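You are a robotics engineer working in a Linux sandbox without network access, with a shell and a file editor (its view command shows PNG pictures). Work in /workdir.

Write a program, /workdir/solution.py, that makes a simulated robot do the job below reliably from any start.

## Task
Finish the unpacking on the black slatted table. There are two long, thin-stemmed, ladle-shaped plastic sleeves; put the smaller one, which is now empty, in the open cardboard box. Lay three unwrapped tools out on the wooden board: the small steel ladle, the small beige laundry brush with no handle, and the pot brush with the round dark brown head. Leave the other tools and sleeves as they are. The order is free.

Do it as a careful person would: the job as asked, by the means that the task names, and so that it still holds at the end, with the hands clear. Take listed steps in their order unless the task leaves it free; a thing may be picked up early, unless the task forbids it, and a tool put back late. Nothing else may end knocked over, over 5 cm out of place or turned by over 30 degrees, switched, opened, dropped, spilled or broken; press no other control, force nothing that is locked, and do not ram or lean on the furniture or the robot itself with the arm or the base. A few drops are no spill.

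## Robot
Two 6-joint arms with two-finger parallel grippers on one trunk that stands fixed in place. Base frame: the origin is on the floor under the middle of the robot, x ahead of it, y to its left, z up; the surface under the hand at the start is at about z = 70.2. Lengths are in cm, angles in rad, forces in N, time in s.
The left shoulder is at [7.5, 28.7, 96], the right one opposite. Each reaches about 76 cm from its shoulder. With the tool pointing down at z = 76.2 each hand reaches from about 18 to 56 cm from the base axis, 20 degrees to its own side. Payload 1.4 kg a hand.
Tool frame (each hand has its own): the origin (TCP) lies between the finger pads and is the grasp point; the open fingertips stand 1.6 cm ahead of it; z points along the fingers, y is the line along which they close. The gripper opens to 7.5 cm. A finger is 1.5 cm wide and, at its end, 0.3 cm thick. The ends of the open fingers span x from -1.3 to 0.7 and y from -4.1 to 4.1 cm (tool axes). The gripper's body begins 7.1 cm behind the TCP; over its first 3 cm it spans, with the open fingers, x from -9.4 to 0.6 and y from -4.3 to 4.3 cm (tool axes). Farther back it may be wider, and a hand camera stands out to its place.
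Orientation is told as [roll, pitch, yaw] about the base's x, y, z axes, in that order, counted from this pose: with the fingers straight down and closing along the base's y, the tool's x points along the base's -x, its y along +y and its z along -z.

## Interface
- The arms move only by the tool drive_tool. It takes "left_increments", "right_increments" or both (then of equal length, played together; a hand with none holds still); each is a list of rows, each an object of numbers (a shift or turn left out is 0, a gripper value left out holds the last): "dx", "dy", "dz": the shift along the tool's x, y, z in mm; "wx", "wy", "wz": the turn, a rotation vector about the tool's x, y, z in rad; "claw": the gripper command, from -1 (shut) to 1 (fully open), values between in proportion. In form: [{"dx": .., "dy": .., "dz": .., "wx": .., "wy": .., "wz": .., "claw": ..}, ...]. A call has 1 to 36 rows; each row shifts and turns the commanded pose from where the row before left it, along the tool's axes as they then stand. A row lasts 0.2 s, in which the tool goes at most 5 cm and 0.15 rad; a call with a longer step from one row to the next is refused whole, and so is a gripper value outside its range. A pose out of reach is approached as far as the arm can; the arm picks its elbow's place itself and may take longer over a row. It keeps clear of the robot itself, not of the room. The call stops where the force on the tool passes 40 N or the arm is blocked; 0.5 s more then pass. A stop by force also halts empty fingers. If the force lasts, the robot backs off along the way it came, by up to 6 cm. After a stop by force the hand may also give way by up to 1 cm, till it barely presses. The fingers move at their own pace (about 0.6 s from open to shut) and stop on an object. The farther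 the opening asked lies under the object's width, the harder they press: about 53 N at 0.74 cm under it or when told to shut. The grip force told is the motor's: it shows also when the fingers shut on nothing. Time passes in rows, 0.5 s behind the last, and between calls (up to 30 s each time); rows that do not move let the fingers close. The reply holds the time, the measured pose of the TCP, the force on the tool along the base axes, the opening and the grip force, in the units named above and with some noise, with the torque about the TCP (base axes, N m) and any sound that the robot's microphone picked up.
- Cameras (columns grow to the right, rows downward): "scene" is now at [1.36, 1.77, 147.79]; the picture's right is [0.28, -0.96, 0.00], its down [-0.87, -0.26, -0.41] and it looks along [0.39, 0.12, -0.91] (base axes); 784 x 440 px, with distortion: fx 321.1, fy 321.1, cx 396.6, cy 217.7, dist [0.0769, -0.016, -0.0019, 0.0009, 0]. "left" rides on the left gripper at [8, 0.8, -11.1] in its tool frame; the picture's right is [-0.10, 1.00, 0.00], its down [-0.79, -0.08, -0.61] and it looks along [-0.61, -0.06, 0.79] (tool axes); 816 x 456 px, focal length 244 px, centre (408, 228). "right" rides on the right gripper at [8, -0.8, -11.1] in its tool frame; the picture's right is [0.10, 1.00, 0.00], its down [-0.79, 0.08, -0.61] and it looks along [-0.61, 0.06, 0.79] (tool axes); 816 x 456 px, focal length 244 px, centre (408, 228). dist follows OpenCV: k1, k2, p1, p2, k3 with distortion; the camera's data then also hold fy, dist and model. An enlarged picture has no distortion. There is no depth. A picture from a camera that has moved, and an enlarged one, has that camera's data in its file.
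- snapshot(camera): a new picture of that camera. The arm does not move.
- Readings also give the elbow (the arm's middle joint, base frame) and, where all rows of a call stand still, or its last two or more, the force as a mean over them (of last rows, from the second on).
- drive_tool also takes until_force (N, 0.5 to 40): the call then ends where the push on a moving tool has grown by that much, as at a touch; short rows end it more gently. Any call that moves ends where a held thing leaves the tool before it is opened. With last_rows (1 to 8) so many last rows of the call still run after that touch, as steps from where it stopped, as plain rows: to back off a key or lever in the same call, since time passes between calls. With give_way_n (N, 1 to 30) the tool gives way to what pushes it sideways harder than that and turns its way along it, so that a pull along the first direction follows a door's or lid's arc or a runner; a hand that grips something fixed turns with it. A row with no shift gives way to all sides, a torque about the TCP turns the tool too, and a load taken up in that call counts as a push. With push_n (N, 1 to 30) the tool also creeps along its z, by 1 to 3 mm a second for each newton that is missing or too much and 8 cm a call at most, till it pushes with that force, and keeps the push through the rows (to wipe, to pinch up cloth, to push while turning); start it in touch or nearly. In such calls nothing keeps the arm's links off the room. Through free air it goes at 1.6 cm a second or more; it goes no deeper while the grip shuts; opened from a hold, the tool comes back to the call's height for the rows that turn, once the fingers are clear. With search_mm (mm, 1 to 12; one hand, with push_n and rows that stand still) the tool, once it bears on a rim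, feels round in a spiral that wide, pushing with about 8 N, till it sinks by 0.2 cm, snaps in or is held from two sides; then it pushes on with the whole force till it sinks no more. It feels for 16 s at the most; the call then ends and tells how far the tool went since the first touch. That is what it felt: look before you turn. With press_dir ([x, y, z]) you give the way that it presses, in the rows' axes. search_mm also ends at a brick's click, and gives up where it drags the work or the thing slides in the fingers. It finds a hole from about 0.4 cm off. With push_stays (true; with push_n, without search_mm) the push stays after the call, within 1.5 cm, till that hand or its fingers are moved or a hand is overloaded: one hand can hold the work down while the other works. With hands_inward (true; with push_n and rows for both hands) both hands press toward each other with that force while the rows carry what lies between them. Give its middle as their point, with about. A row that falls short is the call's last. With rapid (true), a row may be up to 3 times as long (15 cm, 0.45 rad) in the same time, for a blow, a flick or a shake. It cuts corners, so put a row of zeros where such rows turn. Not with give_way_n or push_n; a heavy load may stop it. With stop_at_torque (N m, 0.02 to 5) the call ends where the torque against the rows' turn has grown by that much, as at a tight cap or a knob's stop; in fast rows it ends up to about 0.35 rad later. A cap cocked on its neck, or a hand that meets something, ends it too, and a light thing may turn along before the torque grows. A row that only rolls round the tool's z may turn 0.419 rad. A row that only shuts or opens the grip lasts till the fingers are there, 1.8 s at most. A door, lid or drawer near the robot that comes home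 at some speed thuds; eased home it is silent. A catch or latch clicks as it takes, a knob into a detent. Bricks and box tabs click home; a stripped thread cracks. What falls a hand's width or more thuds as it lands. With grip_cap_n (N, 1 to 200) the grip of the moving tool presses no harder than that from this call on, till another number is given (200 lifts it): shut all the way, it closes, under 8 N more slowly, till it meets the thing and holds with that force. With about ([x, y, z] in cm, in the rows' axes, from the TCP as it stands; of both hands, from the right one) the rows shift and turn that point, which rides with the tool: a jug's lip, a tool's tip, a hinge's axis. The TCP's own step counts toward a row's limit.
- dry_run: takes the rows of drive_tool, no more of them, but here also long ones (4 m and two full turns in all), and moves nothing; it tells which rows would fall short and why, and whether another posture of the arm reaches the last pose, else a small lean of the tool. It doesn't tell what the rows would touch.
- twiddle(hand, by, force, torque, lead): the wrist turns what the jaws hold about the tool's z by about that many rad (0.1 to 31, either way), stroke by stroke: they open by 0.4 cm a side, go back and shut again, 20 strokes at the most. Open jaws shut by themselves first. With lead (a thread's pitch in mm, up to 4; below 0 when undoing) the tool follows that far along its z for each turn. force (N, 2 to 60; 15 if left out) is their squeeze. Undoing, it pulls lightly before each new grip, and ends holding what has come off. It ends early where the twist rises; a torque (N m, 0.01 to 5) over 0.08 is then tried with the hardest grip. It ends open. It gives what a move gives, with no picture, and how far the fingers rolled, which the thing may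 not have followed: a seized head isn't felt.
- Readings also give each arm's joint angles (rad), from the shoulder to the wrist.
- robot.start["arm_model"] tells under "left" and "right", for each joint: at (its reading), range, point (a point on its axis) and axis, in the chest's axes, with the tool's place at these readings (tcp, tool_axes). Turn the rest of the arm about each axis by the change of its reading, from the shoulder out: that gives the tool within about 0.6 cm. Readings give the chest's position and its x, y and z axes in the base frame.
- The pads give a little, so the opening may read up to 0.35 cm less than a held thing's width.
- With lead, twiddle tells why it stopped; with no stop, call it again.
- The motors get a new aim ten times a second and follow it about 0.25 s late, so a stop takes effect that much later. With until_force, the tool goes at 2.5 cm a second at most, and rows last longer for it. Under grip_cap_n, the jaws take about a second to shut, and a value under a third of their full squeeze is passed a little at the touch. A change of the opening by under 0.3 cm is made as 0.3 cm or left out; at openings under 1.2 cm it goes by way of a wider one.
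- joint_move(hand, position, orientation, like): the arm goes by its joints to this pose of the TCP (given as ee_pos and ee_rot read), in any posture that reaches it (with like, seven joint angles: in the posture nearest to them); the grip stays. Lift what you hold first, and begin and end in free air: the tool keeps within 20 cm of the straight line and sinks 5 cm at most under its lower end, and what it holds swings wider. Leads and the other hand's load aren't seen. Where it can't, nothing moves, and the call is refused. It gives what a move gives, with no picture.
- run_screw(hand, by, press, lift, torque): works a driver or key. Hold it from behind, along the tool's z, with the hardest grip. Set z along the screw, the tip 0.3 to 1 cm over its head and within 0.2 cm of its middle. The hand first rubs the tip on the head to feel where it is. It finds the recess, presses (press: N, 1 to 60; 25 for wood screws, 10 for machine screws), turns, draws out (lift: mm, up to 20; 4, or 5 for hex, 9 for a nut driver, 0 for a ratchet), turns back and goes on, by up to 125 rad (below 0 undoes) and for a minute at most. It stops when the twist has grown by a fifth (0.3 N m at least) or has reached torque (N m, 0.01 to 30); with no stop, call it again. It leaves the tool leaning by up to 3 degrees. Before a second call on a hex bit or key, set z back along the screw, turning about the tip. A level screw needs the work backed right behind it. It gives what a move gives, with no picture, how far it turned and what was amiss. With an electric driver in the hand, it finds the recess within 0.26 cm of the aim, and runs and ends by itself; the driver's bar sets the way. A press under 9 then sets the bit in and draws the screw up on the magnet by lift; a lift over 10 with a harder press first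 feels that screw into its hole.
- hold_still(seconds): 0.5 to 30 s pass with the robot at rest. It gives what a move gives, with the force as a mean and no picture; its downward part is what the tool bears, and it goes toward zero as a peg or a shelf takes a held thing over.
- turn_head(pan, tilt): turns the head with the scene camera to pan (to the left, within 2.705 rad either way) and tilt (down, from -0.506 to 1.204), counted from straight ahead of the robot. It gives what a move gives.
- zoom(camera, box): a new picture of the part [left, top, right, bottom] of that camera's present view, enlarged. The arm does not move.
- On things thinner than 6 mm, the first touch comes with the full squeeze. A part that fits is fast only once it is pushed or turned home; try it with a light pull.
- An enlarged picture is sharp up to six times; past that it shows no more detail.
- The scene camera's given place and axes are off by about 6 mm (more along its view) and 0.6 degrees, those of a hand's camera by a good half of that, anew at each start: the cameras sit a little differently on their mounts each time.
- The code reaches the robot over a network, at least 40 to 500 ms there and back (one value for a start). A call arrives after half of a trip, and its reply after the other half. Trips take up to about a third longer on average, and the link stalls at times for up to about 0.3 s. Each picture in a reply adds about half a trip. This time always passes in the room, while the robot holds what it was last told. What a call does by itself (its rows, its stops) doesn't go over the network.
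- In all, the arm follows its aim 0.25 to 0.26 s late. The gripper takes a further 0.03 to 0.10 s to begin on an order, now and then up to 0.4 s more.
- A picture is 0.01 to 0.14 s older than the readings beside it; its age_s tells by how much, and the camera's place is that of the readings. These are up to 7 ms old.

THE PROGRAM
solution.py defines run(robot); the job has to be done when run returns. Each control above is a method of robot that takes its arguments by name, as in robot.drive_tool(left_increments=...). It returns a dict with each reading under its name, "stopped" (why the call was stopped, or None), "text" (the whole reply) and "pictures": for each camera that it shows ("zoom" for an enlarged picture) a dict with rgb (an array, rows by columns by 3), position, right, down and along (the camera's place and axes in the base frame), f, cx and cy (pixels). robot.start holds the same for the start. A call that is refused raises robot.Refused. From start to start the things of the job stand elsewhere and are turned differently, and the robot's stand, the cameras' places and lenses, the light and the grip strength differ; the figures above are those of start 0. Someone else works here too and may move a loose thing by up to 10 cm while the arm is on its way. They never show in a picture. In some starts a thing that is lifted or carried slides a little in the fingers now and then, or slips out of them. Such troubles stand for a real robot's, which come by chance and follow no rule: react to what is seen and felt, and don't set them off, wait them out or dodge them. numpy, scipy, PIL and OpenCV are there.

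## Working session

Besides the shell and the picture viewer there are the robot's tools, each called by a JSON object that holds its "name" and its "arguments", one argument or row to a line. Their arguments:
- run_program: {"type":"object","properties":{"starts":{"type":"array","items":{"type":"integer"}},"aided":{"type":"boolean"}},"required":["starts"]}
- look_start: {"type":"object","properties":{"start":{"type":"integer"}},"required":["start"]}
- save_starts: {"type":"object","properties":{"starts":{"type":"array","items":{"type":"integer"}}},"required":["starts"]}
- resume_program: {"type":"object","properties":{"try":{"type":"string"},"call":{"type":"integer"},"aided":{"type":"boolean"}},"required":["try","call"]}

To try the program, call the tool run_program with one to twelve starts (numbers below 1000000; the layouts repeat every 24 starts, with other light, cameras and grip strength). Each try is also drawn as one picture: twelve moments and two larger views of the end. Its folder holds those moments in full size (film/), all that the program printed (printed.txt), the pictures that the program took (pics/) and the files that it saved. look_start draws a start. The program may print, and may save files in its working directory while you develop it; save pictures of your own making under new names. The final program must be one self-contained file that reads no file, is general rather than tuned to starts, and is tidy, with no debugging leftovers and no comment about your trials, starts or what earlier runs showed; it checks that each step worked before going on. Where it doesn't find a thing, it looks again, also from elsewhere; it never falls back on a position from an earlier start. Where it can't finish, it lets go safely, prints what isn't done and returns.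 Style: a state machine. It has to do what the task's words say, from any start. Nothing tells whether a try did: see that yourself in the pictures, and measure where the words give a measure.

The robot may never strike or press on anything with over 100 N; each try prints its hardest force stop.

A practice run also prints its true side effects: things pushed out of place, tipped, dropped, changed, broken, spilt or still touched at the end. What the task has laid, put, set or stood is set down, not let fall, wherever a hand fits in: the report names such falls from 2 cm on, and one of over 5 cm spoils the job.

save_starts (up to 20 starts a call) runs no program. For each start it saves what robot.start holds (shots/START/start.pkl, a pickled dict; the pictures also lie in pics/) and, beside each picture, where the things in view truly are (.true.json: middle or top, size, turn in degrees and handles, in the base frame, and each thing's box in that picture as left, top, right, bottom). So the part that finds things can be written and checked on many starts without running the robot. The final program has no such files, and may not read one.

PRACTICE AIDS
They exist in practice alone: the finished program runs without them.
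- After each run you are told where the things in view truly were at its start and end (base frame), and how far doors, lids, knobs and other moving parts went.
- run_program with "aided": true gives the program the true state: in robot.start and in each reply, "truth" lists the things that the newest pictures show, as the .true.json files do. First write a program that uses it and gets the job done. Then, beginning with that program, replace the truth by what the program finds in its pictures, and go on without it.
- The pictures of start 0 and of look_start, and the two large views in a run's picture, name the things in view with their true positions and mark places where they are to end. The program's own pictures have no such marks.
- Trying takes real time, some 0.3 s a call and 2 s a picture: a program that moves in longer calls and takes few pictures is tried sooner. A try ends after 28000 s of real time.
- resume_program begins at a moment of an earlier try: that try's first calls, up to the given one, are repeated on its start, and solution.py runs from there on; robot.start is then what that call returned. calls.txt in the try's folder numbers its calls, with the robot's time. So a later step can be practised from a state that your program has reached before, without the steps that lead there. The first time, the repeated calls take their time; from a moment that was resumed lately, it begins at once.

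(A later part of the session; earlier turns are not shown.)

{"name": "run_program", "arguments": {
  "starts": [195,196,197,198,199,200,201,202,203,204,205,210]
}}

```text
start 195: the program ran to its end; ended at 374 s after 184 calls; force stops 0; side effects: none; picture: runs/089_start195/film.png
truly, at the start (base frame, cm): sauce ladle sleeve middle [54.9, -8.5, 70.9]; dispatch carton middle [31.6, 15.2, 76.7], turned -78.0 degrees; sauce ladle middle [23.5, -15.7, 70.6], turned -8.0 degrees; wooden board middle [35.0, -33.0, 71.3], turned 0.0 degrees; laundry brush middle [66.5, -25.4, 71.4], turned -26.0 degrees; coir pot brush middle [72.7, 22.1, 74.6], turned 16.0 degrees; paper cup middle [50.5, -45.0, 75.8], turned -90.0 degrees
truly, at the end (base frame, cm): sauce ladle sleeve middle [32.0, 15.1, 71.7]; dispatch carton middle [31.6, 15.2, 76.7], turned -78.0 degrees; sauce ladle middle [34.9, -27.6, 73.0], turned -6.0 degrees; wooden board middle [35.0, -33.0, 71.3], turned 0.0 degrees; laundry brush middle [27.4, -33.4, 73.6], turned -73.0 degrees; coir pot brush middle [37.3, -37.4, 74.0], turned 14.0 degrees; paper cup middle [50.5, -45.0, 75.8], turned -90.0 degrees
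Done: the sleeve is in the box, the tools on the board.

start 196: the program ran to its end; ended at 326 s after 174 calls; force stops 0; side effects: none; picture: runs/089_start196/film.png
truly, at the start (base frame, cm): sauce ladle sleeve middle [59.9, -3.5, 70.9]; dispatch carton middle [37.3, 12.5, 76.7], turned -178.0 degrees; sauce ladle middle [29.0, -10.5, 70.6], turned -16.0 degrees; wooden board middle [40.0, -28.0, 71.3], turned 0.0 degrees; laundry brush middle [66.4, -22.5, 71.4], turned -175.0 degrees; paper cup middle [55.5, -40.0, 75.8], turned -90.0 degrees
truly, at the end (base frame, cm): sauce ladle sleeve middle [39.2, 15.5, 71.8]; dispatch carton middle [37.0, 12.4, 76.7], turned -178.0 degrees; sauce ladle middle [39.8, -26.6, 73.0], turned 35.0 degrees; wooden board middle [40.0, -28.0, 71.3], turned 0.0 degrees; laundry brush middle [32.8, -24.6, 73.6], turned 137.0 degrees; coir pot brush middle [42.9, -31.3, 74.0], turned 17.0 degrees
Done: the sleeve is in the box, the tools on the board.

start 197: the program ran to its end; ended at 381 s after 182 calls; force stops 0; side effects: none; picture: runs/089_start197/film.png
truly, at the start (base frame, cm): sauce ladle sleeve middle [59.9, -3.5, 70.9]; dispatch carton middle [38.2, 21.4, 76.7], turned 79.0 degrees; sauce ladle middle [33.1, -9.5, 70.8], turned 19.0 degrees; wooden board middle [40.0, -28.0, 71.3], turned 0.0 degrees; laundry brush middle [67.9, -30.1, 71.4], turned -179.0 degrees; coir pot brush middle [77.7, 27.1, 74.6], turned 16.0 degrees; paper cup middle [55.5, -40.0, 75.8], turned -90.0 degrees
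truly, at the end (base frame, cm): sauce ladle sleeve middle [37.0, 20.8, 71.8]; dispatch carton middle [38.2, 21.4, 76.7], turned 79.0 degrees; sauce ladle middle [41.9, -22.7, 73.0], turned -7.0 degrees; wooden board middle [40.0, -28.0, 71.3], turned 0.0 degrees; laundry brush middle [34.3, -27.7, 73.6], turned -157.0 degrees; coir pot brush middle [41.1, -31.8, 74.0], turned 13.0 degrees
Done: the sleeve is in the box, the tools on the board.

start 198: the program ran to its end; ended at 329 s after 189 calls; force stops 0; side effects: none; picture: runs/089_start198/film.png
truly, at the start (base frame, cm): sauce ladle sleeve middle [54.9, -8.5, 70.9]; dispatch carton middle [38.6, 17.6, 76.7], turned 88.0 degrees; sauce ladle middle [23.8, -9.9, 70.6], turned 20.0 degrees; wooden board middle [35.0, -33.0, 71.3], turned 0.0 degrees; laundry brush middle [60.6, -35.8, 71.4], turned -75.0 degrees; coir pot brush middle [72.7, 22.1, 74.6], turned 16.0 degrees; paper cup middle [50.5, -45.0, 75.8], turned -90.0 degrees
truly, at the end (base frame, cm): sauce ladle sleeve middle [40.5, 21.1, 71.7]; dispatch carton middle [38.6, 17.6, 76.7], turned 88.0 degrees; sauce ladle middle [35.8, -27.5, 73.0], turned -6.0 degrees; wooden board middle [35.0, -33.0, 71.3], turned 0.0 degrees; laundry brush middle [27.3, -33.7, 73.6], turned -86.0 degrees; coir pot brush middle [38.1, -37.2, 74.0], turned 14.0 degrees; paper cup middle [50.5, -45.0, 75.8], turned -90.0 degrees
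Done: the sleeve is in the box, the tools on the board.

start 199: the program ran to its end; ended at 387 s after 201 calls; force stops 0; side effects: none; picture: runs/089_start199/film.png
truly, at the start (base frame, cm): sauce ladle sleeve middle [54.9, -8.5, 70.9]; dispatch carton middle [31.8, 14.6, 76.7], turned -95.0 degrees; sauce ladle middle [24.1, -12.3, 70.6], turned -3.0 degrees; wooden board middle [35.0, -33.0, 71.3], turned 0.0 degrees; laundry brush middle [60.6, -35.8, 71.4], turned -68.0 degrees; coir pot brush middle [72.7, 22.1, 74.6], turned 16.0 degrees; paper cup middle [50.5, -45.0, 75.8], turned -90.0 degrees
truly, at the end (base frame, cm): sauce ladle sleeve middle [31.7, 15.1, 71.7]; dispatch carton middle [31.8, 14.6, 76.7], turned -95.0 degrees; sauce ladle middle [36.1, -27.8, 73.0], turned -7.0 degrees; wooden board middle [35.0, -33.0, 71.3], turned 0.0 degrees; laundry brush middle [28.3, -32.8, 73.6], turned 167.0 degrees; coir pot brush middle [35.4, -36.8, 74.0], turned 14.0 degrees; paper cup middle [50.5, -45.0, 75.8], turned -90.0 degrees
Interrupted in grasp: the fingers closed to 0.0 cm on the ladle
Done: the sleeve is in the box, the tools on the board.

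start 200: the program ran to its end; ended at 395 s after 204 calls; force stops 0; side effects: none; picture: runs/089_start200/film.png
truly, at the start (base frame, cm): sauce ladle sleeve middle [59.9, -3.5, 70.9]; dispatch carton middle [35.1, 22.7, 76.7], turned -85.0 degrees; sauce ladle middle [28.7, -12.9, 70.6], turned -22.0 degrees; wooden board middle [40.0, -28.0, 71.3], turned 0.0 degrees; laundry brush middle [71.9, -30.7, 71.4], turned 102.0 degrees; coir pot brush middle [77.7, 27.1, 74.6], turned 16.0 degrees; paper cup middle [55.5, -40.0, 75.8], turned -90.0 degrees
truly, at the end (base frame, cm): sauce ladle sleeve middle [34.1, 22.0, 71.8]; dispatch carton middle [35.1, 22.7, 76.7], turned -85.0 degrees; sauce ladle middle [41.9, -22.7, 73.0], turned -7.0 degrees; wooden board middle [40.0, -28.0, 71.3], turned 0.0 degrees; laundry brush middle [33.6, -27.7, 73.6], turned -156.0 degrees; coir pot brush middle [40.5, -32.0, 74.0], turned 14.0 degrees
Done: the sleeve is in the box, the tools on the board.

start 201: the program ran to its end; ended at 403 s after 189 calls; force stops 0; side effects: none; picture: runs/089_start201/film.png
truly, at the start (base frame, cm): sauce ladle sleeve middle [54.9, 1.5, 70.9]; dispatch carton middle [28.2, 16.5, 76.7], turned -95.0 degrees; sauce ladle middle [35.5, -8.4, 70.8], turned 171.0 degrees; wooden board middle [35.0, -23.0, 71.3], turned 0.0 degrees; laundry brush middle [56.4, -15.2, 71.4], turned 170.0 degrees; coir pot brush middle [72.7, 32.1, 74.6], turned 16.0 degrees; paper cup middle [50.5, -35.0, 75.8], turned -90.0 degrees
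truly, at the end (base frame, cm): sauce ladle sleeve middle [29.5, 17.1, 71.7]; dispatch carton middle [28.2, 16.5, 76.7], turned -95.0 degrees; sauce ladle middle [34.5, -18.1, 73.0], turned -173.0 degrees; wooden board middle [35.0, -23.0, 71.3], turned 0.0 degrees; laundry brush middle [33.7, -23.5, 73.6], turned 167.0 degrees; coir pot brush middle [38.2, -27.2, 74.0], turned 14.0 degrees
Done: the sleeve is in the box, the tools on the board.

start 202: the program ran to its end; ended at 461 s after 269 calls; force stops 0; side effects: none; picture: runs/089_start202/film.png
truly, at the start (base frame, cm): sauce ladle sleeve middle [54.9, 1.5, 70.9]; dispatch carton middle [26.9, 21.6, 76.7], turned 90.0 degrees; sauce ladle middle [27.4, -7.2, 70.8], turned -23.0 degrees; wooden board middle [35.0, -23.0, 71.3], turned 0.0 degrees; laundry brush middle [58.9, -17.7, 71.4], turned -113.0 degrees; coir pot brush middle [72.7, 32.1, 74.6], turned 16.0 degrees; paper cup middle [50.5, -35.0, 75.8], turned -90.0 degrees; burnt milk pan middle [57.0, -60.0, 75.1], turned -80.0 degrees; oil dish middle [63.5, -36.5, 72.5], turned -90.0 degrees
truly, at the end (base frame, cm): sauce ladle sleeve middle [28.0, 21.8, 71.8]; dispatch carton middle [26.9, 21.6, 76.7], turned 90.0 degrees; sauce ladle middle [37.5, -17.3, 73.0], turned -6.0 degrees; wooden board middle [35.0, -23.0, 71.3], turned 0.0 degrees; laundry brush middle [30.8, -22.4, 73.6], turned 156.0 degrees; coir pot brush middle [37.7, -27.1, 74.0], turned 14.0 degrees
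Interrupted in begin: stopped (left hand): the arm was blocked (arm near the robot's body); the commanded pose is now the measured one
Interrupted in carry: stopped in row 8 (right hand): the held thing left the tool; the commanded pose is now the measured one
Interrupted in carry: stopped in row 10 (right hand): the held thing left the tool; the commanded pose is now the measured one
Interrupted in carry: stopped in row 6 (right hand): the held thing left the tool; the commanded pose is now the measured one
Done: the sleeve is in the box, the tools on the board.

start 203: the program ran to its end; ended at 498 s after 259 calls; force stops 0; side effects: none; picture: runs/089_start203/film.png
truly, at the start (base frame, cm): sauce ladle sleeve middle [59.9, -3.5, 70.9]; dispatch carton middle [32.2, 18.0, 76.7], turned 80.0 degrees; sauce ladle middle [28.8, -11.6, 70.6], turned -13.0 degrees; wooden board middle [40.0, -28.0, 71.3], turned 0.0 degrees; laundry brush middle [63.9, -19.6, 71.4], turned 174.0 degrees; paper cup middle [55.5, -40.0, 75.8], turned -90.0 degrees
truly, at the end (base frame, cm): sauce ladle sleeve middle [60.2, -4.3, 71.2]; dispatch carton middle [32.2, 18.0, 76.7], turned 80.0 degrees; sauce ladle middle [41.7, -22.2, 73.0], turned -6.0 degrees; wooden board middle [40.0, -28.0, 71.3], turned 0.0 degrees; laundry brush middle [33.2, -27.4, 73.6], turned -159.0 degrees; coir pot brush middle [40.9, -31.3, 74.0], turned 13.0 degrees
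Interrupted in carry: stopped in row 7 (right hand): the held thing left the tool; the commanded pose is now the measured one
Interrupted in grasp: the fingers closed to 0.2 cm on the sleeve
Not done: sleeve.

start 204: the program ran to its end; ended at 337 s after 185 calls; force stops 0; side effects: none; picture: runs/089_start204/film.png
truly, at the start (base frame, cm): sauce ladle sleeve middle [54.9, -8.5, 70.9]; dispatch carton middle [26.9, 15.4, 76.7], turned -90.0 degrees; sauce ladle middle [31.5, -12.8, 70.8], turned -174.0 degrees; wooden board middle [35.0, -33.0, 71.3], turned 0.0 degrees; laundry brush middle [64.7, -28.0, 71.4], turned 41.0 degrees; coir pot brush middle [72.7, 22.1, 74.6], turned 16.0 degrees; paper cup middle [50.5, -45.0, 75.8], turned -90.0 degrees
truly, at the end (base frame, cm): sauce ladle sleeve middle [27.5, 15.6, 71.8]; dispatch carton middle [26.9, 15.4, 76.7], turned -90.0 degrees; sauce ladle middle [33.9, -27.2, 73.0], turned -173.0 degrees; wooden board middle [35.0, -33.0, 71.3], turned 0.0 degrees; laundry brush middle [32.7, -32.8, 73.6], turned -26.0 degrees; coir pot brush middle [38.5, -37.3, 74.0], turned 14.0 degrees; paper cup middle [50.5, -45.0, 75.8], turned -90.0 degrees
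Done: the sleeve is in the box, the tools on the board.

start 205: the program ran to its end; ended at 320 s after 178 calls; force stops 0; side effects: none; picture: runs/089_start205/film.png
truly, at the start (base frame, cm): sauce ladle sleeve middle [54.9, -3.5, 70.9]; dispatch carton middle [34.4, 15.0, 76.7], turned -6.0 degrees; sauce ladle middle [23.3, -9.3, 70.6], turned 9.0 degrees; wooden board middle [35.0, -28.0, 71.3], turned 0.0 degrees; laundry brush middle [65.5, -20.0, 71.4], turned 68.0 degrees; coir pot brush middle [72.7, 27.1, 74.6], turned 16.0 degrees; paper cup middle [50.5, -40.0, 75.8], turned -90.0 degrees
truly, at the end (base frame, cm): sauce ladle sleeve middle [36.2, 13.6, 71.8]; dispatch carton middle [34.4, 15.5, 76.7], turned -6.0 degrees; sauce ladle middle [36.4, -23.1, 73.0], turned -6.0 degrees; wooden board middle [35.0, -28.0, 71.3], turned 0.0 degrees; laundry brush middle [28.3, -28.4, 73.6], turned 77.0 degrees; coir pot brush middle [36.5, -32.5, 74.0], turned 14.0 degrees; paper cup middle [50.5, -40.0, 75.8], turned -90.0 degrees
Done: the sleeve is in the box, the tools on the board.

start 210: the program ran to its end; ended at 569 s after 312 calls; force stops 0; side effects: none; picture: runs/089_start210/film.png
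truly, at the start (base frame, cm): sauce ladle sleeve middle [59.9, -3.5, 70.9]; dispatch carton middle [31.9, 15.1, 76.7], turned -82.0 degrees; sauce ladle middle [46.6, -13.8, 70.8], turned -172.0 degrees; wooden board middle [40.0, -28.0, 71.3], turned 0.0 degrees; laundry brush middle [64.2, -22.3, 71.4], turned -95.0 degrees; coir pot brush middle [77.7, 27.1, 74.6], turned 16.0 degrees; paper cup middle [55.5, -40.0, 75.8], turned -90.0 degrees
truly, at the end (base frame, cm): sauce ladle sleeve middle [29.6, 18.0, 72.0]; dispatch carton middle [31.9, 15.1, 76.7], turned -82.0 degrees; sauce ladle middle [39.9, -22.4, 73.0], turned -174.0 degrees; wooden board middle [40.0, -28.0, 71.3], turned 0.0 degrees; laundry brush middle [38.7, -28.0, 73.6], turned -12.0 degrees; coir pot brush middle [43.1, -32.4, 74.0], turned 15.0 degrees
Interrupted in align: the hand does not see the laundry brush
Interrupted in carry: stopped in row 6 (right hand): the held thing left the tool; the commanded pose is now the measured one
Interrupted in grasp: the fingers closed to 0.0 cm on the ladle
Interrupted in carry: stopped in row 10 (right hand): the held thing left the tool; the commanded pose is now the measured one
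Interrupted in carry: stopped in row 8 (right hand): the held thing left the tool; the commanded pose is now the measured one
Done: the sleeve is in the box, the tools on the board.
```

```bash
cd /workdir; cat runs/089_start203/printed.txt; wc -l runs/089_start203/calls.txt; cut -c1-220 runs/089_start203/calls.txt | tail -120; ls runs/089_start203/pics | tail -40
```

```text
Interrupted in carry: stopped in row 7 (right hand): the held thing left the tool; the commanded pose is now the measured one
Interrupted in grasp: the fingers closed to 0.2 cm on the sleeve
Not done: sleeve.
259 runs/089_start203/calls.txt
140 260.3 s snapshot
141 269.5 s drive_tool
142 270.4 s drive_tool
143 271.1 s drive_tool
144 278.6 s drive_tool
145 279.6 s drive_tool
146 279.6 s snapshot
147 282.0 s drive_tool
148 283.0 s drive_tool
149 284.0 s drive_tool
150 284.1 s snapshot
151 293.4 s drive_tool
152 294.2 s drive_tool
153 302.0 s drive_tool
154 302.9 s drive_tool
155 303.9 s drive_tool
156 304.0 s snapshot
157 313.2 s drive_tool
158 313.9 s drive_tool
159 314.7 s drive_tool
160 322.2 s drive_tool
161 323.2 s drive_tool
162 323.3 s snapshot
163 325.5 s drive_tool
164 326.6 s drive_tool
165 327.6 s drive_tool
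166 327.7 s snapshot
167 337.1 s drive_tool
168 337.9 s drive_tool
169 345.8 s drive_tool
170 346.6 s drive_tool
171 347.6 s drive_tool
172 347.7 s snapshot
173 349.3 s drive_tool
174 350.2 s drive_tool
175 351.0 s drive_tool
176 351.1 s snapshot
177 360.3 s drive_tool
178 361.3 s drive_tool
179 362.1 s drive_tool
180 369.4 s drive_tool
181 370.4 s drive_tool
182 370.5 s snapshot
183 372.9 s drive_tool
184 373.9 s drive_tool
185 374.9 s drive_tool
186 374.9 s snapshot
187 383.6 s drive_tool
188 383.7 s snapshot
189 383.8 s zoom
190 383.9 s zoom
191 384.1 s zoom
192 384.2 s zoom
193 390.5 s drive_tool
194 397.3 s drive_tool
195 398.3 s drive_tool
196 398.4 s snapshot
197 400.3 s drive_tool
198 401.3 s drive_tool
199 402.2 s drive_tool
200 402.3 s snapshot
201 403.6 s drive_tool
202 404.4 s drive_tool
203 405.3 s drive_tool
204 405.4 s snapshot
205 406.7 s drive_tool
206 407.7 s drive_tool
207 408.5 s drive_tool
208 409.7 s drive_tool
209 411.3 s drive_tool
210 413.3 s drive_tool
211 421.2 s drive_tool
212 428.3 s drive_tool
213 428.4 s snapshot
214 433.9 s drive_tool
215 435.1 s drive_tool
216 436.2 s drive_tool
217 437.2 s drive_tool
218 438.0 s drive_tool
219 438.9 s drive_tool
220 440.1 s drive_tool
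221 441.0 s drive_tool
222 443.0 s drive_tool
223 450.8 s drive_tool
224 452.2 s drive_tool
225 452.3 s snapshot
226 452.4 s zoom
227 452.5 s zoom
228 452.6 s zoom
229 452.8 s zoom
230 455.4 s drive_tool
231 461.0 s drive_tool
232 461.8 s drive_tool
233 461.9 s snapshot
234 463.8 s drive_tool
235 464.6 s drive_tool
236 464.7 s snapshot
237 466.1 s drive_tool
238 466.9 s drive_tool
239 467.6 s drive_tool
240 468.6 s drive_tool
241 470.2 s drive_tool
242 471.2 s drive_tool
243 472.9 s drive_tool
244 480.4 s drive_tool
245 480.4 s snapshot
246 480.6 s snapshot
247 486.7 s drive_tool
248 487.5 s drive_tool
249 488.9 s drive_tool
250 489.6 s drive_tool
251 489.7 s snapshot
252 491.2 s drive_tool
253 493.2 s drive_tool
254 497.4 s drive_tool
255 497.4 s snapshot
256 497.6 s zoom
257 497.7 s zoom
258 497.8 s zoom
259 497.9 s zoom
220_zoom.json
220_zoom.png
224_left.json
224_left.png
228_left.json
228_left.png
233_left.json
233_left.png
243_left.json
243_left.png
256_scene.json
256_scene.png
257_zoom.json
257_zoom.png
258_zoom.json
258_zoom.png
259_zoom.json
259_zoom.png
260_zoom.json
260_zoom.png
264_right.json
264_right.png
267_right.json
267_right.png
277_right.json
277_right.png
278_scene.json
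278_scene.png
283_scene.json
283_scene.png
287_scene.json
287_scene.png
288_zoom.json
288_zoom.png
289_zoom.json
289_zoom.png
290_zoom.json
290_zoom.png
291_zoom.json
291_zoom.png
```

View /workdir/runs/089_start203/film.png

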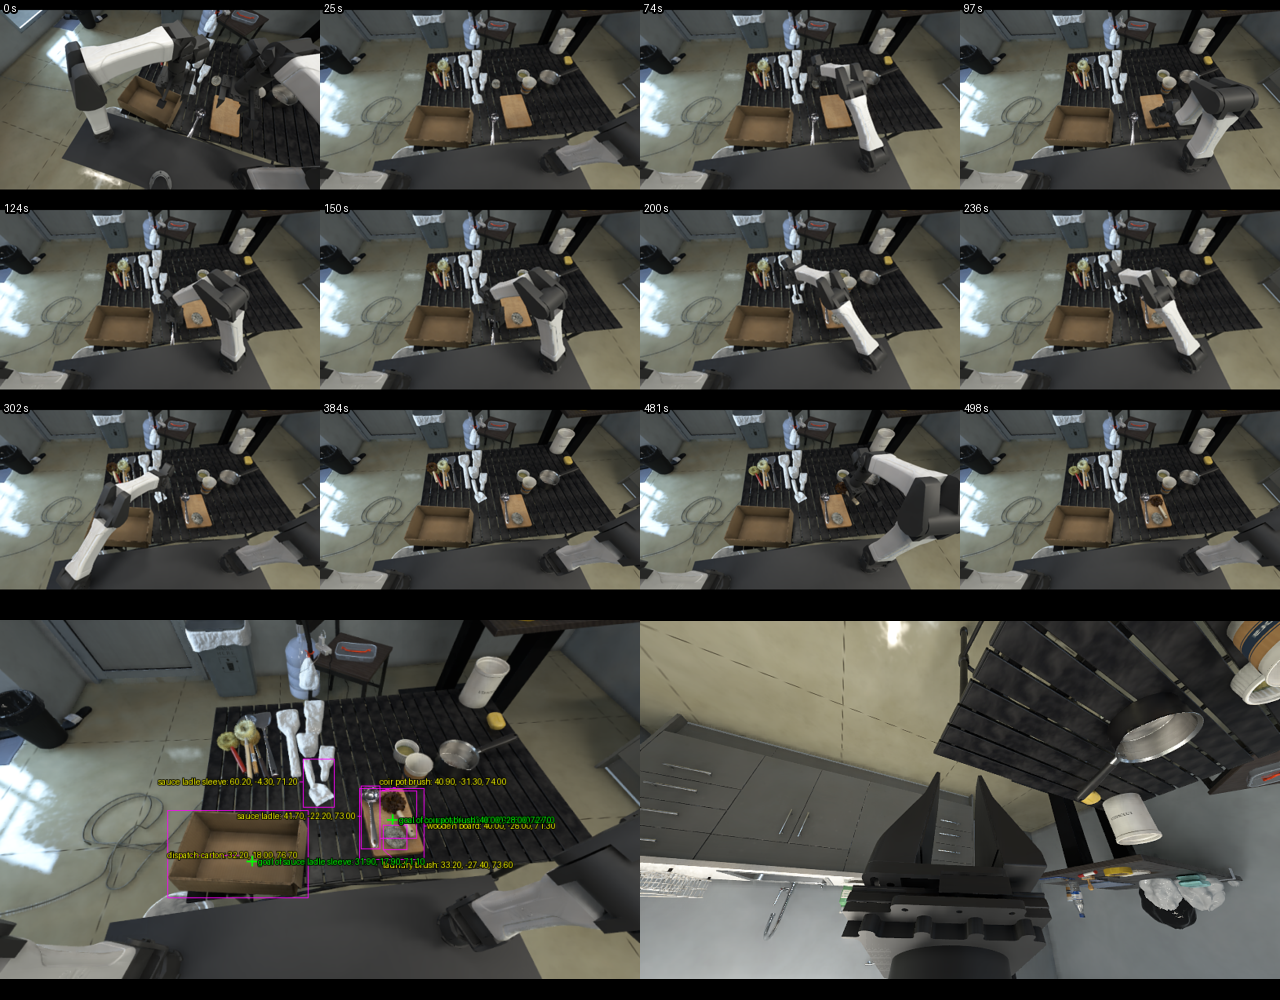

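```bash
cd /workdir/dev; sed -n 1,150p m5.py; sed -n 330,462p m5.py
```

```text
# ------------------------------------------------------------------ the state machine

class Job:
    """Each state is a method that does one step, checks it and returns the next state."""

    ORDER = ('laundry brush', 'ladle', 'sleeve', 'pot brush')
    TRIES = 8          # moves begun for any one thing
    RETAKES = 2        # new grips within one move
    TROUBLES = 25      # interruptions in all
    SCOUTS = 4         # searches for any one thing
    PINCH = 0.19       # the finger gap that just holds the sleeve

    def __init__(self, robot):
        self.robot = robot
        self.arms = [Arm(robot, 'left'), Arm(robot, 'right')]
        self.head = Head(robot)
        self.world = World()
        self.tries, self.scouted = Counter(), Counter()
        self.misses = Counter()    # how often the fingers have closed above each thing
        self.troubles = 0
        self.plan = None
        self.seen = None    # the pose of the thing that is being taken, as the hand sees it
        self.load = None    # while a thing is held: (name, its pose as taken, the hand's frame then)
        self.swing = 0.0    # how far it has swung down in the fingers since
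        self.retakes = 0    # how often it would not come up
        self.balks = 0      # how often it would not go down where it was brought
        self.middle = None

    def run(self):
        state = self.begin
        while state:
            try:
                state = state()
            except (Interrupted, self.robot.Refused) as trouble:
                print('Interrupted in %s: %s' % (state.__name__, trouble))
                self.troubles += 1
                if self.troubles > self.TROUBLES + 3:
                    state = self.report
                else:
                    state = self.recover if self.troubles < self.TROUBLES else self.finish

    @property
    def arm(self):
        return self.plan.hold.arm

    def travel(self, arm, frame):
        arm.follow(route(self.world, arm, frame, self.load))

    def park(self, but=None):
        """Swing the arms out of the way and out of the head's sight."""
        for arm in self.arms:
            swing = arm.side * max(1.2, arm.side * self.head.pan + 0.85)
            home = arm.forward(arm.stance(swing))
            if arm is not but and np.linalg.norm(arm.aim[0] - home[0]) > 1:
                self.travel(arm, arm.real(home))
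                if arm.adrift:
                    arm.stand(swing)

    # -- getting to know the place

    def begin(self):
        for arm in self.arms:
            if arm.read[0][2] < 96:
                arm.stand(arm.nearest(arm.read)[0])
        return self.orient

    def orient(self):
        """Turn the head until the board and the box are found, then face the work."""
        poses = self.world.poses
        for pan in (0.0, -0.7, 0.7, -1.4, 1.4):
            self.head.face(pan)
            self.park()
            view = [self.head.corrected(self.head.raw_overview())]
            for name, (distance, reach) in product(('board', 'box'), ((55, 55), (85, 35))):
                if name not in poses:
                    self.world.find(view, name, Pose(*distance * level(pan)[:2], 0), reach)
            if 'board' in poses and 'box' in poses:
                self.head.face(np.arctan2(*(poses['board'].at + poses['box'].at)[1::-1]))
                self.middle = Pose(*52 * level(self.head.pan)[:2], 0)
                return self.calibrate
        return self.finish

    def calibrate(self):
        """Show the board or the box to each hand and both to the head, and bring the views to agree."""
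        poses, shots = self.world.poses, []
        for arm in self.arms:
            to_board, to_box = (np.linalg.norm(poses[name].at - arm.shoulder) for name in ('board', 'box'))
            name = 'board' if to_board < to_box + 12 else 'box'
            pose, size = poses[name], BOARD if name == 'board' else BOX
            offset = (pose.at - arm.shoulder)[:2]
            heading, distance = np.arctan2(*offset[::-1]), np.linalg.norm(offset)
            if distance > 75:
                continue
            depth = abs(level(heading - pose.yaw)[:2]) @ size[:2]
            lean = 0.7 * ramp(distance, 45, 70)
            above = pose.at + (size[2] + 12) * UP - (depth - 7) * level(heading)
            arm.open(5.0)
            self.travel(arm, (above, tool_axes(heading, lean)))
            picture = arm.raw_picture()
            arm.mount = -midway_of_fingers(picture, arm.read, arm.opening)
            shots.append((arm, name, picture, arm.read, refine([picture], name, refine([picture], name, pose)[1])[1]))
            self.park()
        before = dict(poses)
        self.head.raw_overview()
        for name in ('board', 'box'):
            picture = self.head.raw_close_up(poses[name].at + 4 * UP)
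            seen = self.world.find([self.head.corrected(p) for p in (self.head.wide, picture)], name)
            if not seen or seen.distance(before[name]) > 2:
                raise Interrupted('the %s has moved' % name)
            shots.append((self.head, name, picture, None, seen))
        poses.update(calibrate(self.head, self.arms, {name: poses[name] for name in ('board', 'box')}, shots))
        return self.survey

    def survey(self):
        """With the arms out of the way, find everything anew."""
        self.park()
        pictures = self.head.pictures()
        for name in MODELS:
            lenience = 0.05 if self.scouted[name] else 0.0
            if not self.world.find(pictures, name, self.middle, 55, lenience) and name in GRIPS:
                self.world.poses.pop(name, None)
        self.world.map_table(pictures, self.middle)
        return self.choose

    def scout(self):
        """Look for what the head can't see with the hand cameras, from all round."""
        missing = [name for name in self.ORDER if name not in self.world.poses]
        self.scouted.update(missing)
        for arm in sorted(self.arms, key=lambda arm: -arm.side * self.head.pan):
            arm.open(7.5)
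            for swing, tucked in product((1.2, 0.4, -0.3, -0.9), (False, True)):
                self.travel(arm, arm.forward(arm.stance(arm.side * swing, tucked)))
                picture, below = arm.picture(), Pose(*arm.frame[0][:2], 0)
                if [name for name in missing if self.world.find([picture], name, below, 30)]:
                    return self.choose
            self.park()
        return self.survey

    # -- deciding

    def choose(self):
        todo = [name for name in self.ORDER if not self.world.in_place(name)]
        if 'laundry brush' in todo and self.may_try('laundry brush') and self.world.poses['laundry brush'].roll:
            return self.tip_over
        if any(self.adopt_plan(name, daring) for daring in (0.0, 0.3) for name in todo):
            return self.approach
        lost = any(name not in self.world.poses and self.scouted[name] < self.SCOUTS for name in todo)
        return self.scout if lost else self.finish

    def may_try(self, name):

    def carry(self):
        name = self.plan.name
        hover = self.put_frame(18.0 if name == 'pot brush' or self.plan.target.z == BOX_FLOOR else 5.0)
        self.travel(self.arm, hover)
        if not self.holding():
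            raise Interrupted('the %s is no longer in the hand' % name)
        if self.swing:
            return self.lay_down
        if name == 'pot brush' and self.has_swung() or self.destination_moved():
            return self.replan
        return self.set_down

    def has_swung(self):
        """Look whether the pot brush hangs head down in the fingers; if so, note how it is held now."""
        (name, pose, taken), now, hold = self.load, self.arm.frame, self.plan.hold
        picture = reposed(self.arm.picture(), now[0], taken[1] @ now[1].T, taken[0] - now[0])
        self.swing, place = swing_of_pot_brush(picture, pose, hold.place)
        self.load = name, pose, moved(taken, (place - hold.place) * pose.axes[:, 0])
        self.plan = self.plan._replace(hold=hold._replace(place=place))
        return self.swing > 0

    def destination_moved(self):
        """Look whether the board or box under the target is still where it was."""
        if self.plan.target.z not in (BOX_FLOOR, BOARD_TOP):
            return False
        picture = self.head.corrected(self.head.raw_overview())
        self.arm.blot_out(picture)
        return self.world.has_moved([picture], 'box' if self.plan.name == 'sleeve' else 'board')

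    def lay_down(self):
        """Stand the hanging brush on its head, then draw the handle back and down till it lies flat."""
        arm, target, (position, axes) = self.arm, self.plan.target, self.put_frame()
        rim, across = target.outward([7.6, 0, 0.9]), level(target.yaw - np.pi / 2)
        righting = np.clip(self.swing - 1.2, 0, 0.6)
        frames = [(rim + turn(share * (righting - self.swing) * across) @ (position - rim) - 0.7 * share * UP,
                   turn(share * righting * across) @ axes) for share in np.linspace(1, 0, 16)]
        self.travel(arm, moved(frames[0], 3 * UP))
        arm.follow([arm.nearest(arm.reckoned(frame)) for frame in frames], FINE_PACE)
        self.swing = 0.0
        return self.set_down

    def set_down(self):
        name, arm = self.plan.name, self.arm
        if self.plan.target.z == BOX_FLOOR:
            above = arm.frame[0][2] - self.put_frame()[0][2]
            arm.settle(self.put_frame(np.clip(above, 2.0, 15.0)), tries=1, within=0.5)
        arm.settle(self.put_frame(2.0), tries=2, within=0.3)
        arm.settle(self.put_frame(0.6 if name == 'sleeve' else -0.3), tries=4, within=0.3)
        arm.relax()
        if self.destination_moved():
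            return self.replan
        if arm.frame[0][2] > self.put_frame()[0][2] + (2.5 if name == 'sleeve' else 1.7):
            self.balks += 1
            self.world.balked.append(self.plan.target)
            raise Interrupted('the %s does not come down to its place' % name)
        self.let_go()
        self.world.poses[name] = self.plan.target
        self.world.laid.add(name)
        self.world.fallen.discard(name)
        return self.look_in_box if self.plan.target.z == BOX_FLOOR else self.survey

    def look_in_box(self):
        """See from above that the sleeve stayed behind, since the box's wall may hide it from the head."""
        self.arm.follow(self.arm.line(self.arm.aim, 16 * UP))
        self.world.boxed = shows_in_box([self.arm.picture()], self.world.poses['box'])
        return self.survey

    def let_go(self):
        self.load, self.swing, self.arm.top_pace = None, 0.0, FREE_PACE
        self.retakes = self.balks = 0
        self.arm.open(max(GRIPS[self.plan.name].release, self.arm.opening))
        self.arm.nudge(4 * UP)

    # -- trouble and the end

    def recover(self):
        for arm in self.arms:
            if arm.cramped:
                arm.nudge(1.5 * level(0))
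        if self.middle is None:
            return self.begin
        if self.world.table is None:
            self.park()
            return self.calibrate
        if self.load:
            self.arm.note(self.robot.hold_still(seconds=1.0))
            if self.holding():
                return self.go_on
            self.world.fallen |= {self.plan.name} & set(TOOLS)
        elif self.plan:
            self.world.flops[self.plan.name, self.plan.hold] += 1
        if self.plan:
            self.let_go()
        return self.survey

    def go_on(self):
        """Carry on after a stop with the thing still in the hand; more slowly if it met with force."""
        name, arm = self.plan.name, self.arm
        jammed, arm.jammed = arm.jammed, False
        if jammed:
            arm.top_pace = max(CREEP_PACE, arm.top_pace / 5)
        barely_lifted = np.linalg.norm(arm.frame[0] - self.load[2][0]) < 6
        if barely_lifted and (jammed or name != 'sleeve'):
            return self.retake
        if self.balks > 1:
            self.put_back()
            return self.survey
        if name == 'sleeve' and not self.balks and np.hypot(*(arm.frame[0] - self.put_frame()[0])[:2]) < 5:
            return self.set_down
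        arm.nudge(2 * UP)
        return self.replan

    def put_back(self):
        self.plan = self.plan._replace(target=self.load[1])
        self.travel(self.arm, self.put_frame(0.3))
        self.let_go()

    def finish(self):
        """Put back what is still held and take the hands away."""
        if self.load:
            self.put_back()
        self.park()
        return self.report

    def report(self):
        ready = 'board' in self.world.poses and 'box' in self.world.poses
        left = [name for name in self.ORDER if not (ready and self.world.in_place(name))]
        print('Not done: %s.' % ', '.join(left) if left else 'Done: the sleeve is in the box, the tools on the board.')


def run(robot):
    Job(robot).run()
```

```bash
cd /workdir; cut -c1-220 runs/089_start203/calls.txt | sed -n 85,140p | tr '\n' ';'; echo; ls runs/089_start203/pics/*.png | xargs -n1 basename | tr '\n' ' '; echo; cat dev/tail.py; sed -n 1,140p dev/m4.py
```

```text
85 160.4 s drive_tool;86 162.8 s drive_tool;87 170.6 s drive_tool;88 173.4 s drive_tool;89 173.5 s snapshot;90 175.5 s drive_tool;91 176.9 s drive_tool;92 177.7 s drive_tool;93 178.5 s drive_tool;94 179.2 s drive_tool;95 180.4 s drive_tool;96 180.5 s snapshot;97 181.9 s drive_tool;98 183.9 s drive_tool;99 188.9 s drive_tool;100 189.0 s snapshot;101 189.1 s zoom;102 189.2 s zoom;103 189.4 s zoom;104 189.5 s zoom;105 193.0 s drive_tool;106 200.4 s drive_tool;107 201.4 s drive_tool;108 201.4 s snapshot;109 203.0 s drive_tool;110 203.8 s drive_tool;111 204.6 s drive_tool;112 204.7 s snapshot;113 205.7 s drive_tool;114 206.5 s drive_tool;115 207.2 s drive_tool;116 209.0 s drive_tool;117 210.8 s drive_tool;118 212.0 s drive_tool;119 213.6 s drive_tool;120 214.7 s drive_tool;121 216.7 s drive_tool;122 224.1 s drive_tool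;123 224.2 s snapshot;124 224.3 s zoom;125 224.4 s zoom;126 224.6 s zoom;127 224.7 s zoom;128 228.0 s drive_tool;129 235.4 s drive_tool;130 236.4 s drive_tool;131 236.4 s snapshot;132 238.8 s drive_tool;133 240.0 s drive_tool;134 240.1 s snapshot;135 249.7 s drive_tool;136 250.7 s drive_tool;137 258.5 s drive_tool;138 259.3 s drive_tool;139 260.3 s drive_tool;140 260.3 s snapshot;
000_left.png 000_right.png 000_scene.png 005_scene.png 010_left.png 016_right.png 018_scene.png 019_zoom.png 020_zoom.png 021_scene.png 022_zoom.png 023_zoom.png 024_zoom.png 025_zoom.png 031_right.png 034_right.png 047_scene.png 050_scene.png 055_scene.png 056_zoom.png 057_zoom.png 058_zoom.png 059_zoom.png 064_right.png 066_right.png 082_scene.png 083_zoom.png 084_zoom.png 085_zoom.png 086_zoom.png 091_right.png 095_right.png 106_scene.png 113_scene.png 117_scene.png 118_zoom.png 119_zoom.png 120_zoom.png 121_zoom.png 126_right.png 130_right.png 143_scene.png 144_zoom.png 145_zoom.png 146_zoom.png 147_zoom.png 152_right.png 155_right.png 162_left.png 169_right.png 174_right.png 181_left.png 188_right.png 192_right.png 199_left.png 203_left.png 210_right.png 214_right.png 216_scene.png 217_zoom.png 218_zoom.png 219_zoom.png 220_zoom.png 224_left.png 228_left.png 233_left.png 243_left.png 256_scene.png 257_zoom.png 258_zoom.png 259_zoom.png 260_zoom.png 264_right.png 267_right.png 277_right.png 278_scene.png 283_scene.png 287_scene.png 288_zoom.png 289_zoom.png 290_zoom.png 291_zoom.png 


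# ---- dev logging
import pickle as _pk, time as _tm
_N={'board':'wooden board','box':'dispatch carton','sleeve':'sauce ladle sleeve','ladle':'sauce ladle','laundry brush':'laundry brush','pot brush':'coir pot brush','cup':'paper cup'}
class _Spy:
    def __init__(s,r): s._r=r; s.start=r.start; s.Refused=r.Refused; s.truth={}; s.t=0; s.calls=0; s.t0=_tm.time(); s.see(r.start)
    def see(s,r):
        s.t=r.get('time',s.t)
        for t in r.get('truth') or []:
            if t['name']=='laundry brush' and any(u['name']=='laundry brush sleeve' and np.hypot(*np.subtract(u['centre'],t['centre'])[:2])<2.5 for u in r['truth']): continue
            if t['name'] in('flat brush','shoe brush'): continue
            o=s.truth.get(t['name'])
            if o and 'sleeve' not in t['name'] and t['name'] not in('sauce ladle','laundry brush','coir pot brush') and np.linalg.norm(np.subtract(o['centre'],t['centre']))>.25: _log('SHIFT',t['name'],_f(np.subtract(t['centre'],o['centre'])),r.get('right_ee_pos'),r.get('left_ee_pos'))
            s.truth[t['name']]=t
        return r
    def __getattr__(s,k):
        def f(**kw):
            if s.t>2500 or _tm.time()-s.t0>5400: raise RuntimeError('watchdog')
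            s.calls+=1; r=s.see(getattr(s._r,k)(**kw))
            if 'out of reach' in r.get('text',''): _log('TEXT',[l for l in r['text'].split('\n') if 'out of reach' in l][0][:300])
            h=next((h for h in('left','right') if h+'_increments' in kw or kw.get('hand')==h),None)
            if h:
                a=next(a for a in _J[0].arms if a.hand==h); _C.append((s.calls,k,kw,{x:y for x,y in r.items() if x not in('pictures','truth')},a.aim))
                if r.get('stopped') or 'out of reach' in r.get('text',''): _log('STOP',h,'pos',_f(r[h+'_ee_pos']),'F',_f(r[h+'_force']),'q',_f(r[h+'_joint angles'],2),'aim',_f(a.aim[0]),_f(a.inverse(a.aim)[0],2),'open',r[h+'_opening'])
            return r
        return f
_L=[];_P=[];_C=[];_J=[None];_S=[None];_pics={}
def _log(*a): _L.append('%3d %5.1f '%(_S[0].calls,_S[0].t)+' '.join(str(x) for x in a))
def _f(v,d=1): return '['+' '.join('%.*f'%(d,x) for x in v)+']'
def _terr(name,pose):
    t=_S[0].truth.get(_N[name])
    if not t or not pose: return ''
    c=np.array(t['centre'][:2]); y=np.radians(t.get('yaw',0))
    if name=='sleeve':
        k=np.array(t['corners']); a=(k[0]+k[1])/2; b=(k[2]+k[3])/2; c=((a+b)/2)[:2]; y=np.arctan2(*(a-b)[1::-1])
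    if name=='pot brush' and t['tilt']>10: c=c+.47*level(y)[:2]
    return 'err '+_f([*(pose.at[:2]-c),np.degrees(wrap(pose.yaw-y,MODELS[name].period))])
def _keep(p):
    k=id(p['rgb'])
    if k not in _pics: _pics[k]=(p['rgb'],len(_pics),cv2.imencode('.jpg',p['rgb'],[1,95])[1],cv2.imencode('.png',p['clear'])[1])
    return {**{a:b for a,b in p.items() if a not in('rgb','clear','grain')},'id':_pics[k][1]}
def _patch():
    f0=World.find; b0=World.best_of; sc=[]
    def best_of(s,*a): r=b0(s,*a); sc.append(round(r[0],2)); return r
    def find(s,pictures,name,*a,**k):
        sc.clear(); last=s.poses.get(name); ps=dict(s.poses); r=f0(s,pictures,name,*a,**k)
        _P.append(dict(pics=[_keep(p) for p in pictures],name=name,last=last and tuple(last),found=r and tuple(r),truth=dict(_S[0].truth),poses={n:tuple(p) for n,p in ps.items()}))
        _log('  find#%d'%(len(_P)-1),'hand' if pictures[0]['position'][2]<135 else 'head',name,sc,r and _f([r.x,r.y,np.degrees(r.yaw),r.z]),_terr(name,r)); return r
    World.find=find; World.best_of=best_of
    s0=Arm.settle
    def settle(s,goal,*a,**k):
        s0(s,goal,*a,**k); p,R=s.frame; _log('    settle',_f(goal[0]),'off tool-xy/z',_f([(p-goal[0])@np.cross(goal[1][:,1],UP),(p-goal[0])@goal[1][:,1],(p-goal[0])[2]],2),'rot',_f(np.degrees(turn_between(goal[1],R))),'lag',_f(s.read[0]-s.aim[0]))
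    Arm.settle=settle
    m0=World.has_moved
    def hm(s,pictures,name):
        sc.clear(); last=s.poses[name]; st=map_around(pictures,name,last,4,.15).match(name,last,[last.yaw],.9,blur=1.5)[0][0]; r=m0(s,pictures,name); n=s.poses[name]
        _P.append(dict(pics=[_keep(p) for p in pictures],name=name,last=tuple(last),found=tuple(n),truth=dict(_S[0].truth),poses={}))
        _log('  moved#%d'%(len(_P)-1),name,'stays %.2f'%st,sc,'MOVED' if r else '',_terr(name,n)); return r
    World.has_moved=hm
    w0=swing_of_pot_brush
    def sw(p,pose,place):
        r=w0(p,pose,place); _P.append(dict(pics=[_keep(p)],name='swing',last=tuple(pose),found=r,place=place,truth=dict(_S[0].truth))); t=_S[0].truth.get(_N['pot brush']) or {}
        _log('  swing#%d'%(len(_P)-1),_f([np.degrees(r[0]),r[1]]),'true tilt',t.get('tilt')); return r
    globals()['swing_of_pot_brush']=sw
    g0=fit_in_space
    def fis(p,n,f,pl): g=g0(p,n,f,pl); _P.append(dict(pics=[_keep(p)],name=n,last=tuple(f),found=g and tuple(g),truth=dict(_S[0].truth),poses={})); _log('  fit#%d'%(len(_P)-1),g and _f([g.x,g.y,np.degrees(g.yaw),g.z,np.degrees(g.pitch)]),_terr(n,g)); return g
    globals()['fit_in_space']=fis
    h0=Arm.shut
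    def shut(s,f): h0(s,f); _log('    shut',s.opening)
    Arm.shut=shut
    p0=Arm.pinch
    def pinch(s,f): p0(s,f); _log('    shut pinch',s.opening,s.squeeze)
    Arm.pinch=pinch
    for n in 'begin orient calibrate survey scout choose replan approach align grasp try_lift drag tip_over retake carry lay_down set_down look_in_box recover go_on finish'.split():
        def mk(n,g):
            def st(s):
                t=_tm.process_time(); _log(n.upper()); r=g(s)
                if n in('choose','replan','align') and s.plan and r.__name__ in('approach','carry'):
                    p=s.plan; _log('  plan',p.name,('hook%.1f'%p.drag.beyond if p.drag.beyond else 'drag') if p.drag else '',p.hold.arm.hand,'merit %.2f place %.1f head %.0f lean %.0f'%(p.merit,p.hold.place,np.degrees(p.hold.heading),np.degrees(p.hold.lean)),'->',_f([p.target.x,p.target.y,np.degrees(wrap(p.target.yaw)),p.target.z]),'cpu %.1f'%(_tm.process_time()-t))
                if n=='try_lift': _log('  shut rise %.1f squeeze %.1f'%(s.arm.frame[0][2]-s.load[2][0][2],s.arm.squeeze))
                if n=='look_in_box': _log('  boxed',s.world.boxed)
                if n=='calibrate':
                    _log('  head',_f(s.head.offset[:3]),_f(np.degrees(s.head.offset[3:]),2),*[a.hand+_f(a.shift,2)+_f(np.degrees(a.twist))+'%.2f'%a.mount for a in s.arms],*[k+_terr(k,s.world.poses[k]) for k in('board','box')])
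                return r
            st.__name__=n; return st
        setattr(Job,n,mk(n,getattr(Job,n)))
    c0=calibrate
    def cal(head,arms,poses,shots):
        _P.append(dict(name='cal',poses={n:tuple(p) for n,p in poses.items()},truth=dict(_S[0].truth),mounts=[a.mount for a in arms],wide=_keep(head.wide),shots=[('head' if o is head else o.hand,n,_keep(p),r,tuple(f)) for o,n,p,r,f in shots]))
        return c0(head,arms,poses,shots)
    globals()['calibrate']=cal
def run(robot):
    _S[0]=_Spy(robot); _patch(); pr=print
    globals()['print']=lambda *a:(_log('PRINT',*a),pr(*a))
    try: _J[0]=Job(_S[0]); _J[0].run()
    finally:
        _log('real %.0f s'%(_tm.time()-_S[0].t0)); open('log.txt','w').write('\n'.join(_L)+'\n'); _pk.dump((_P,{v[1]:v[2:] for v in _pics.values()}),open('finds.pkl','wb')); _pk.dump(_C,open('calls.pkl','wb'))
# ------------------------------------------------------------------ what is where

class World:
    """The poses of the known things, and a map of everything else on the table."""

    ROBOT = np.array(row_of_posts((PLATE[0] - 1, -41), (PLATE[0] - 1, 41), 1, PLATE[2] + 0.5)
                     + [(0, y, 15, PLATE[2] + 0.5) for y in (-27, -14, 0, 14, 27)]
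                     + [(6, y, 6.5, 125) for y in (-30, 30)] + [(0, 0, 6, 160)], float)

    def __init__(self):
        self.poses = {}
        self.laid = set()    # the things that the robot has laid down flat
        self.fallen = set()  # the tools that have slipped from the hand and are yet to be laid down
        self.clutter = np.zeros((0, 4))
        self.solid = np.zeros(0, bool)    # which of the clutter can't be mere glare
        self.not_sleeve = None    # once the sleeve may be crumpled: the clutter as it was before
        self.boxed = False        # whether the hand has seen the sleeve lying in the box
        self.balked = []          # the places to which a thing would not go down
        self.flops = Counter()    # how often each (name, hold) has failed to take the thing
        self.table = self.bare = None
        self.mapped = set()       # the things that the head saw when it last mapped the table

    def support(self, pose):
        """The height of what lies under a place: the board, the box's floor or the table."""
        for name, size, height in (('board', BOARD, BOARD_TOP), ('box', BOX, BOX_FLOOR)):
            if name in self.poses and (abs(self.poses[name].inward(pose.at)[:2]) < size[:2]).all():
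                return height
        return TABLE

    def odd_ways(self, name):
        """How a thing may be resting other than flat."""
        if name == 'laundry brush' and name in self.fallen:
            return [ON_EDGE]
        return [PROPPED] if name == 'pot brush' and name not in self.laid else []

    def has_prop(self, pose):
        """Whether enough may lie about the pot brush's head to prop it up."""
        near = np.hypot(*(self.clutter[:, :2] - pose.outward([4.6, 0, 0])[:2]).T) < 9
        return near.sum() > 45 or 'pot brush' not in self.mapped | self.fallen

    def restings(self, eye, name, pose):
        """The ways a thing could lie that would be seen where this pose is."""
        if name not in GRIPS:
            return [pose]
        ways = []
        for way in [dict(z=self.support(pose))] + self.odd_ways(name):
            x, y = flatten(eye, pose.at + 1.5 * UP, way['z'] + 1.5)
            ways.append(Pose(x, y, pose.yaw, **way))
        return [way for way in ways if not way.pitch or self.has_prop(way)]

    def best_of(self, pictures, name, guesses):
        eye = pictures[0]['position']
        fits = [refine(pictures, name, way) for guess in guesses for way in self.restings(eye, name, guess)]
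        return max(((score - 0.05 * bool(pose.roll), pose) for score, pose in fits), key=lambda fit: fit[0])

    def find(self, pictures, name, around=None, reach=14.0, lenience=0.0):
        """Look where the thing was last, then all round; note and return its pose, or None."""
        if name == 'sleeve' and (self.boxed or shows_in_box(pictures, self.poses['box'])):
            self.poses[name] = self.poses['box']._replace(z=BOX_FLOOR)
            return self.poses[name]
        sure = MODELS[name].sure - lenience
        if name == 'sleeve' and self.not_sleeve is not None:
            pictures, sure = [blotted(picture, self.not_sleeve, 0.7) for picture in pictures], 0.38
        last = self.poses.get(name)
        score, pose = self.best_of(pictures, name, [last]) if last else (0, None)
        if score < sure + (0.18 if name in self.fallen else 0.08):
            guess = around or last
            guesses = {guess, *(guess._replace(**way) for way in self.odd_ways(name))}
            others = [other for guess in guesses for other in hunt(pictures, name, guess, reach)]
            score, pose = max((score, pose), self.best_of(pictures, name, others), key=lambda fit: fit[0])
        where_laid = name in self.laid and last and pose.distance(last) < 2
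        if score < sure - (0.1 if where_laid else 0):
            return None
        self.poses[name] = pose
        return pose

    def expect_crumpled_sleeve(self):
        if self.not_sleeve is None:
            self.not_sleeve = self.clutter[:, [0, 1, 3]] + 0.8 * UP

    def has_moved(self, pictures, name):
        """Whether a thing, though partly hidden, fits clearly better elsewhere; if so, note where."""
        old = self.poses[name]
        stays, _ = map_around(pictures, name, old, 4, 0.15).match(name, old, [old.yaw], 0.9, blur=1.5)[0]
        score, new = self.best_of(pictures, name, hunt(pictures, name, old, 12)[:2])
        if score < max(stays + 0.1, 0.35) or new.distance(old) < 1.5:
            return False
        self.poses[name] = new = new._replace(yaw=old.yaw + wrap(new.yaw - old.yaw, np.pi))
        for rider, pose in self.poses.items():
            if pose.z == (BOARD_TOP if name == 'board' else BOX_FLOOR):
                x, y, _ = new.outward(old.inward(pose.at))
                self.poses[rider] = pose._replace(x=x, y=y, yaw=pose.yaw + new.yaw - old.yaw)
        return True

    def map_table(self, pictures, middle):
        """Tell the bare black table from whatever else shows besides the known things."""
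        view = self.table = Map(pictures, middle.at[:2] - 60, middle.at[:2] + 60, TABLE + 0.8, 0.4)
        value = view.rgb.max(-1)
        bright = value > max(60, 2.3 * np.percentile(value[view.seen > 0], 20))
        busy, solid = (cv2.morphologyEx(np.uint8(bright & ~view.sheen(bright, dim)), cv2.MORPH_OPEN, np.ones((3, 3)))
                       for dim in (False, value < 110))
        known, top, hidden = np.zeros_like(busy), np.zeros_like(busy), np.uint8(view.seen == 0)
        _, patches, sizes, _ = cv2.connectedComponentsWithStats(1 - (busy | hidden), connectivity=4)
        wide = (patches > 0) & (sizes[patches, cv2.CC_STAT_AREA] * view.cell ** 2 > 60)
        fill_hull(top, np.argwhere(wide)[:, ::-1], 1)    # what is bright outside it is the floor
        for name, pose in self.poses.items():
            for _, points in MODELS[name].parts:
                fill_hull(hidden if name in ('box', 'cup') else known, view.cells(pose.outward(points)), 1)
        busy[cv2.dilate(known | hidden, np.ones((5, 5))) > 0] = 0
        rows, columns = np.nonzero((busy & top)[::2, ::2])
        places = view.low + np.column_stack([columns, rows]) * 2 * view.cell
        self.clutter = np.column_stack([places, np.tile([0.4, TABLE], (len(places), 1))])
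        self.solid = solid[::2, ::2][rows, columns] > 0
        self.bare = cv2.distanceTransform(1 - (busy | hidden), cv2.DIST_L2, 5) * view.cell
        self.mapped = set(self.poses)

    def obstacles(self, without, clutter_height, only_solid=False):
        known = [posts_of(name, pose) for name, pose in self.poses.items() if name != without]
        clutter = self.clutter[self.solid] if only_solid else self.clutter
        return np.vstack([self.ROBOT, clutter + [0, 0, 0, clutter_height]] + known)

    def elbow_room(self, name, places):
        """For rows of x, y, yaw: how much bare table would be left all round the thing lying there."""
        posts = np.array(MODELS[name].posts)
        discs = spread_out(posts, places)
        cells = (discs - self.table.low) / self.table.cell
        bare = self.bare.copy()
        for other, pose in self.poses.items():
            if other != name:
                cover = np.ones(bare.shape, np.uint8)
                for x, y, radius, _ in posts_of(other, pose):
                    centre = np.round(((x, y) - self.table.low) / self.table.cell).astype(int)
                    cv2.circle(cover, tuple(centre.tolist()), round(radius / self.table.cell), 0, -1)
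                bare = np.minimum(bare, cv2.distanceTransform(cover, cv2.DIST_L2, 5) * self.table.cell)
        return (map_coordinates(bare, [cells[..., 1], cells[..., 0]], order=1) - posts[:, 2]).min(-1)

    def lies_free(self, name):
        return self.elbow_room(name, np.array([self.poses[name][:3]]))[0] > 0

    def in_place(self, name):
```

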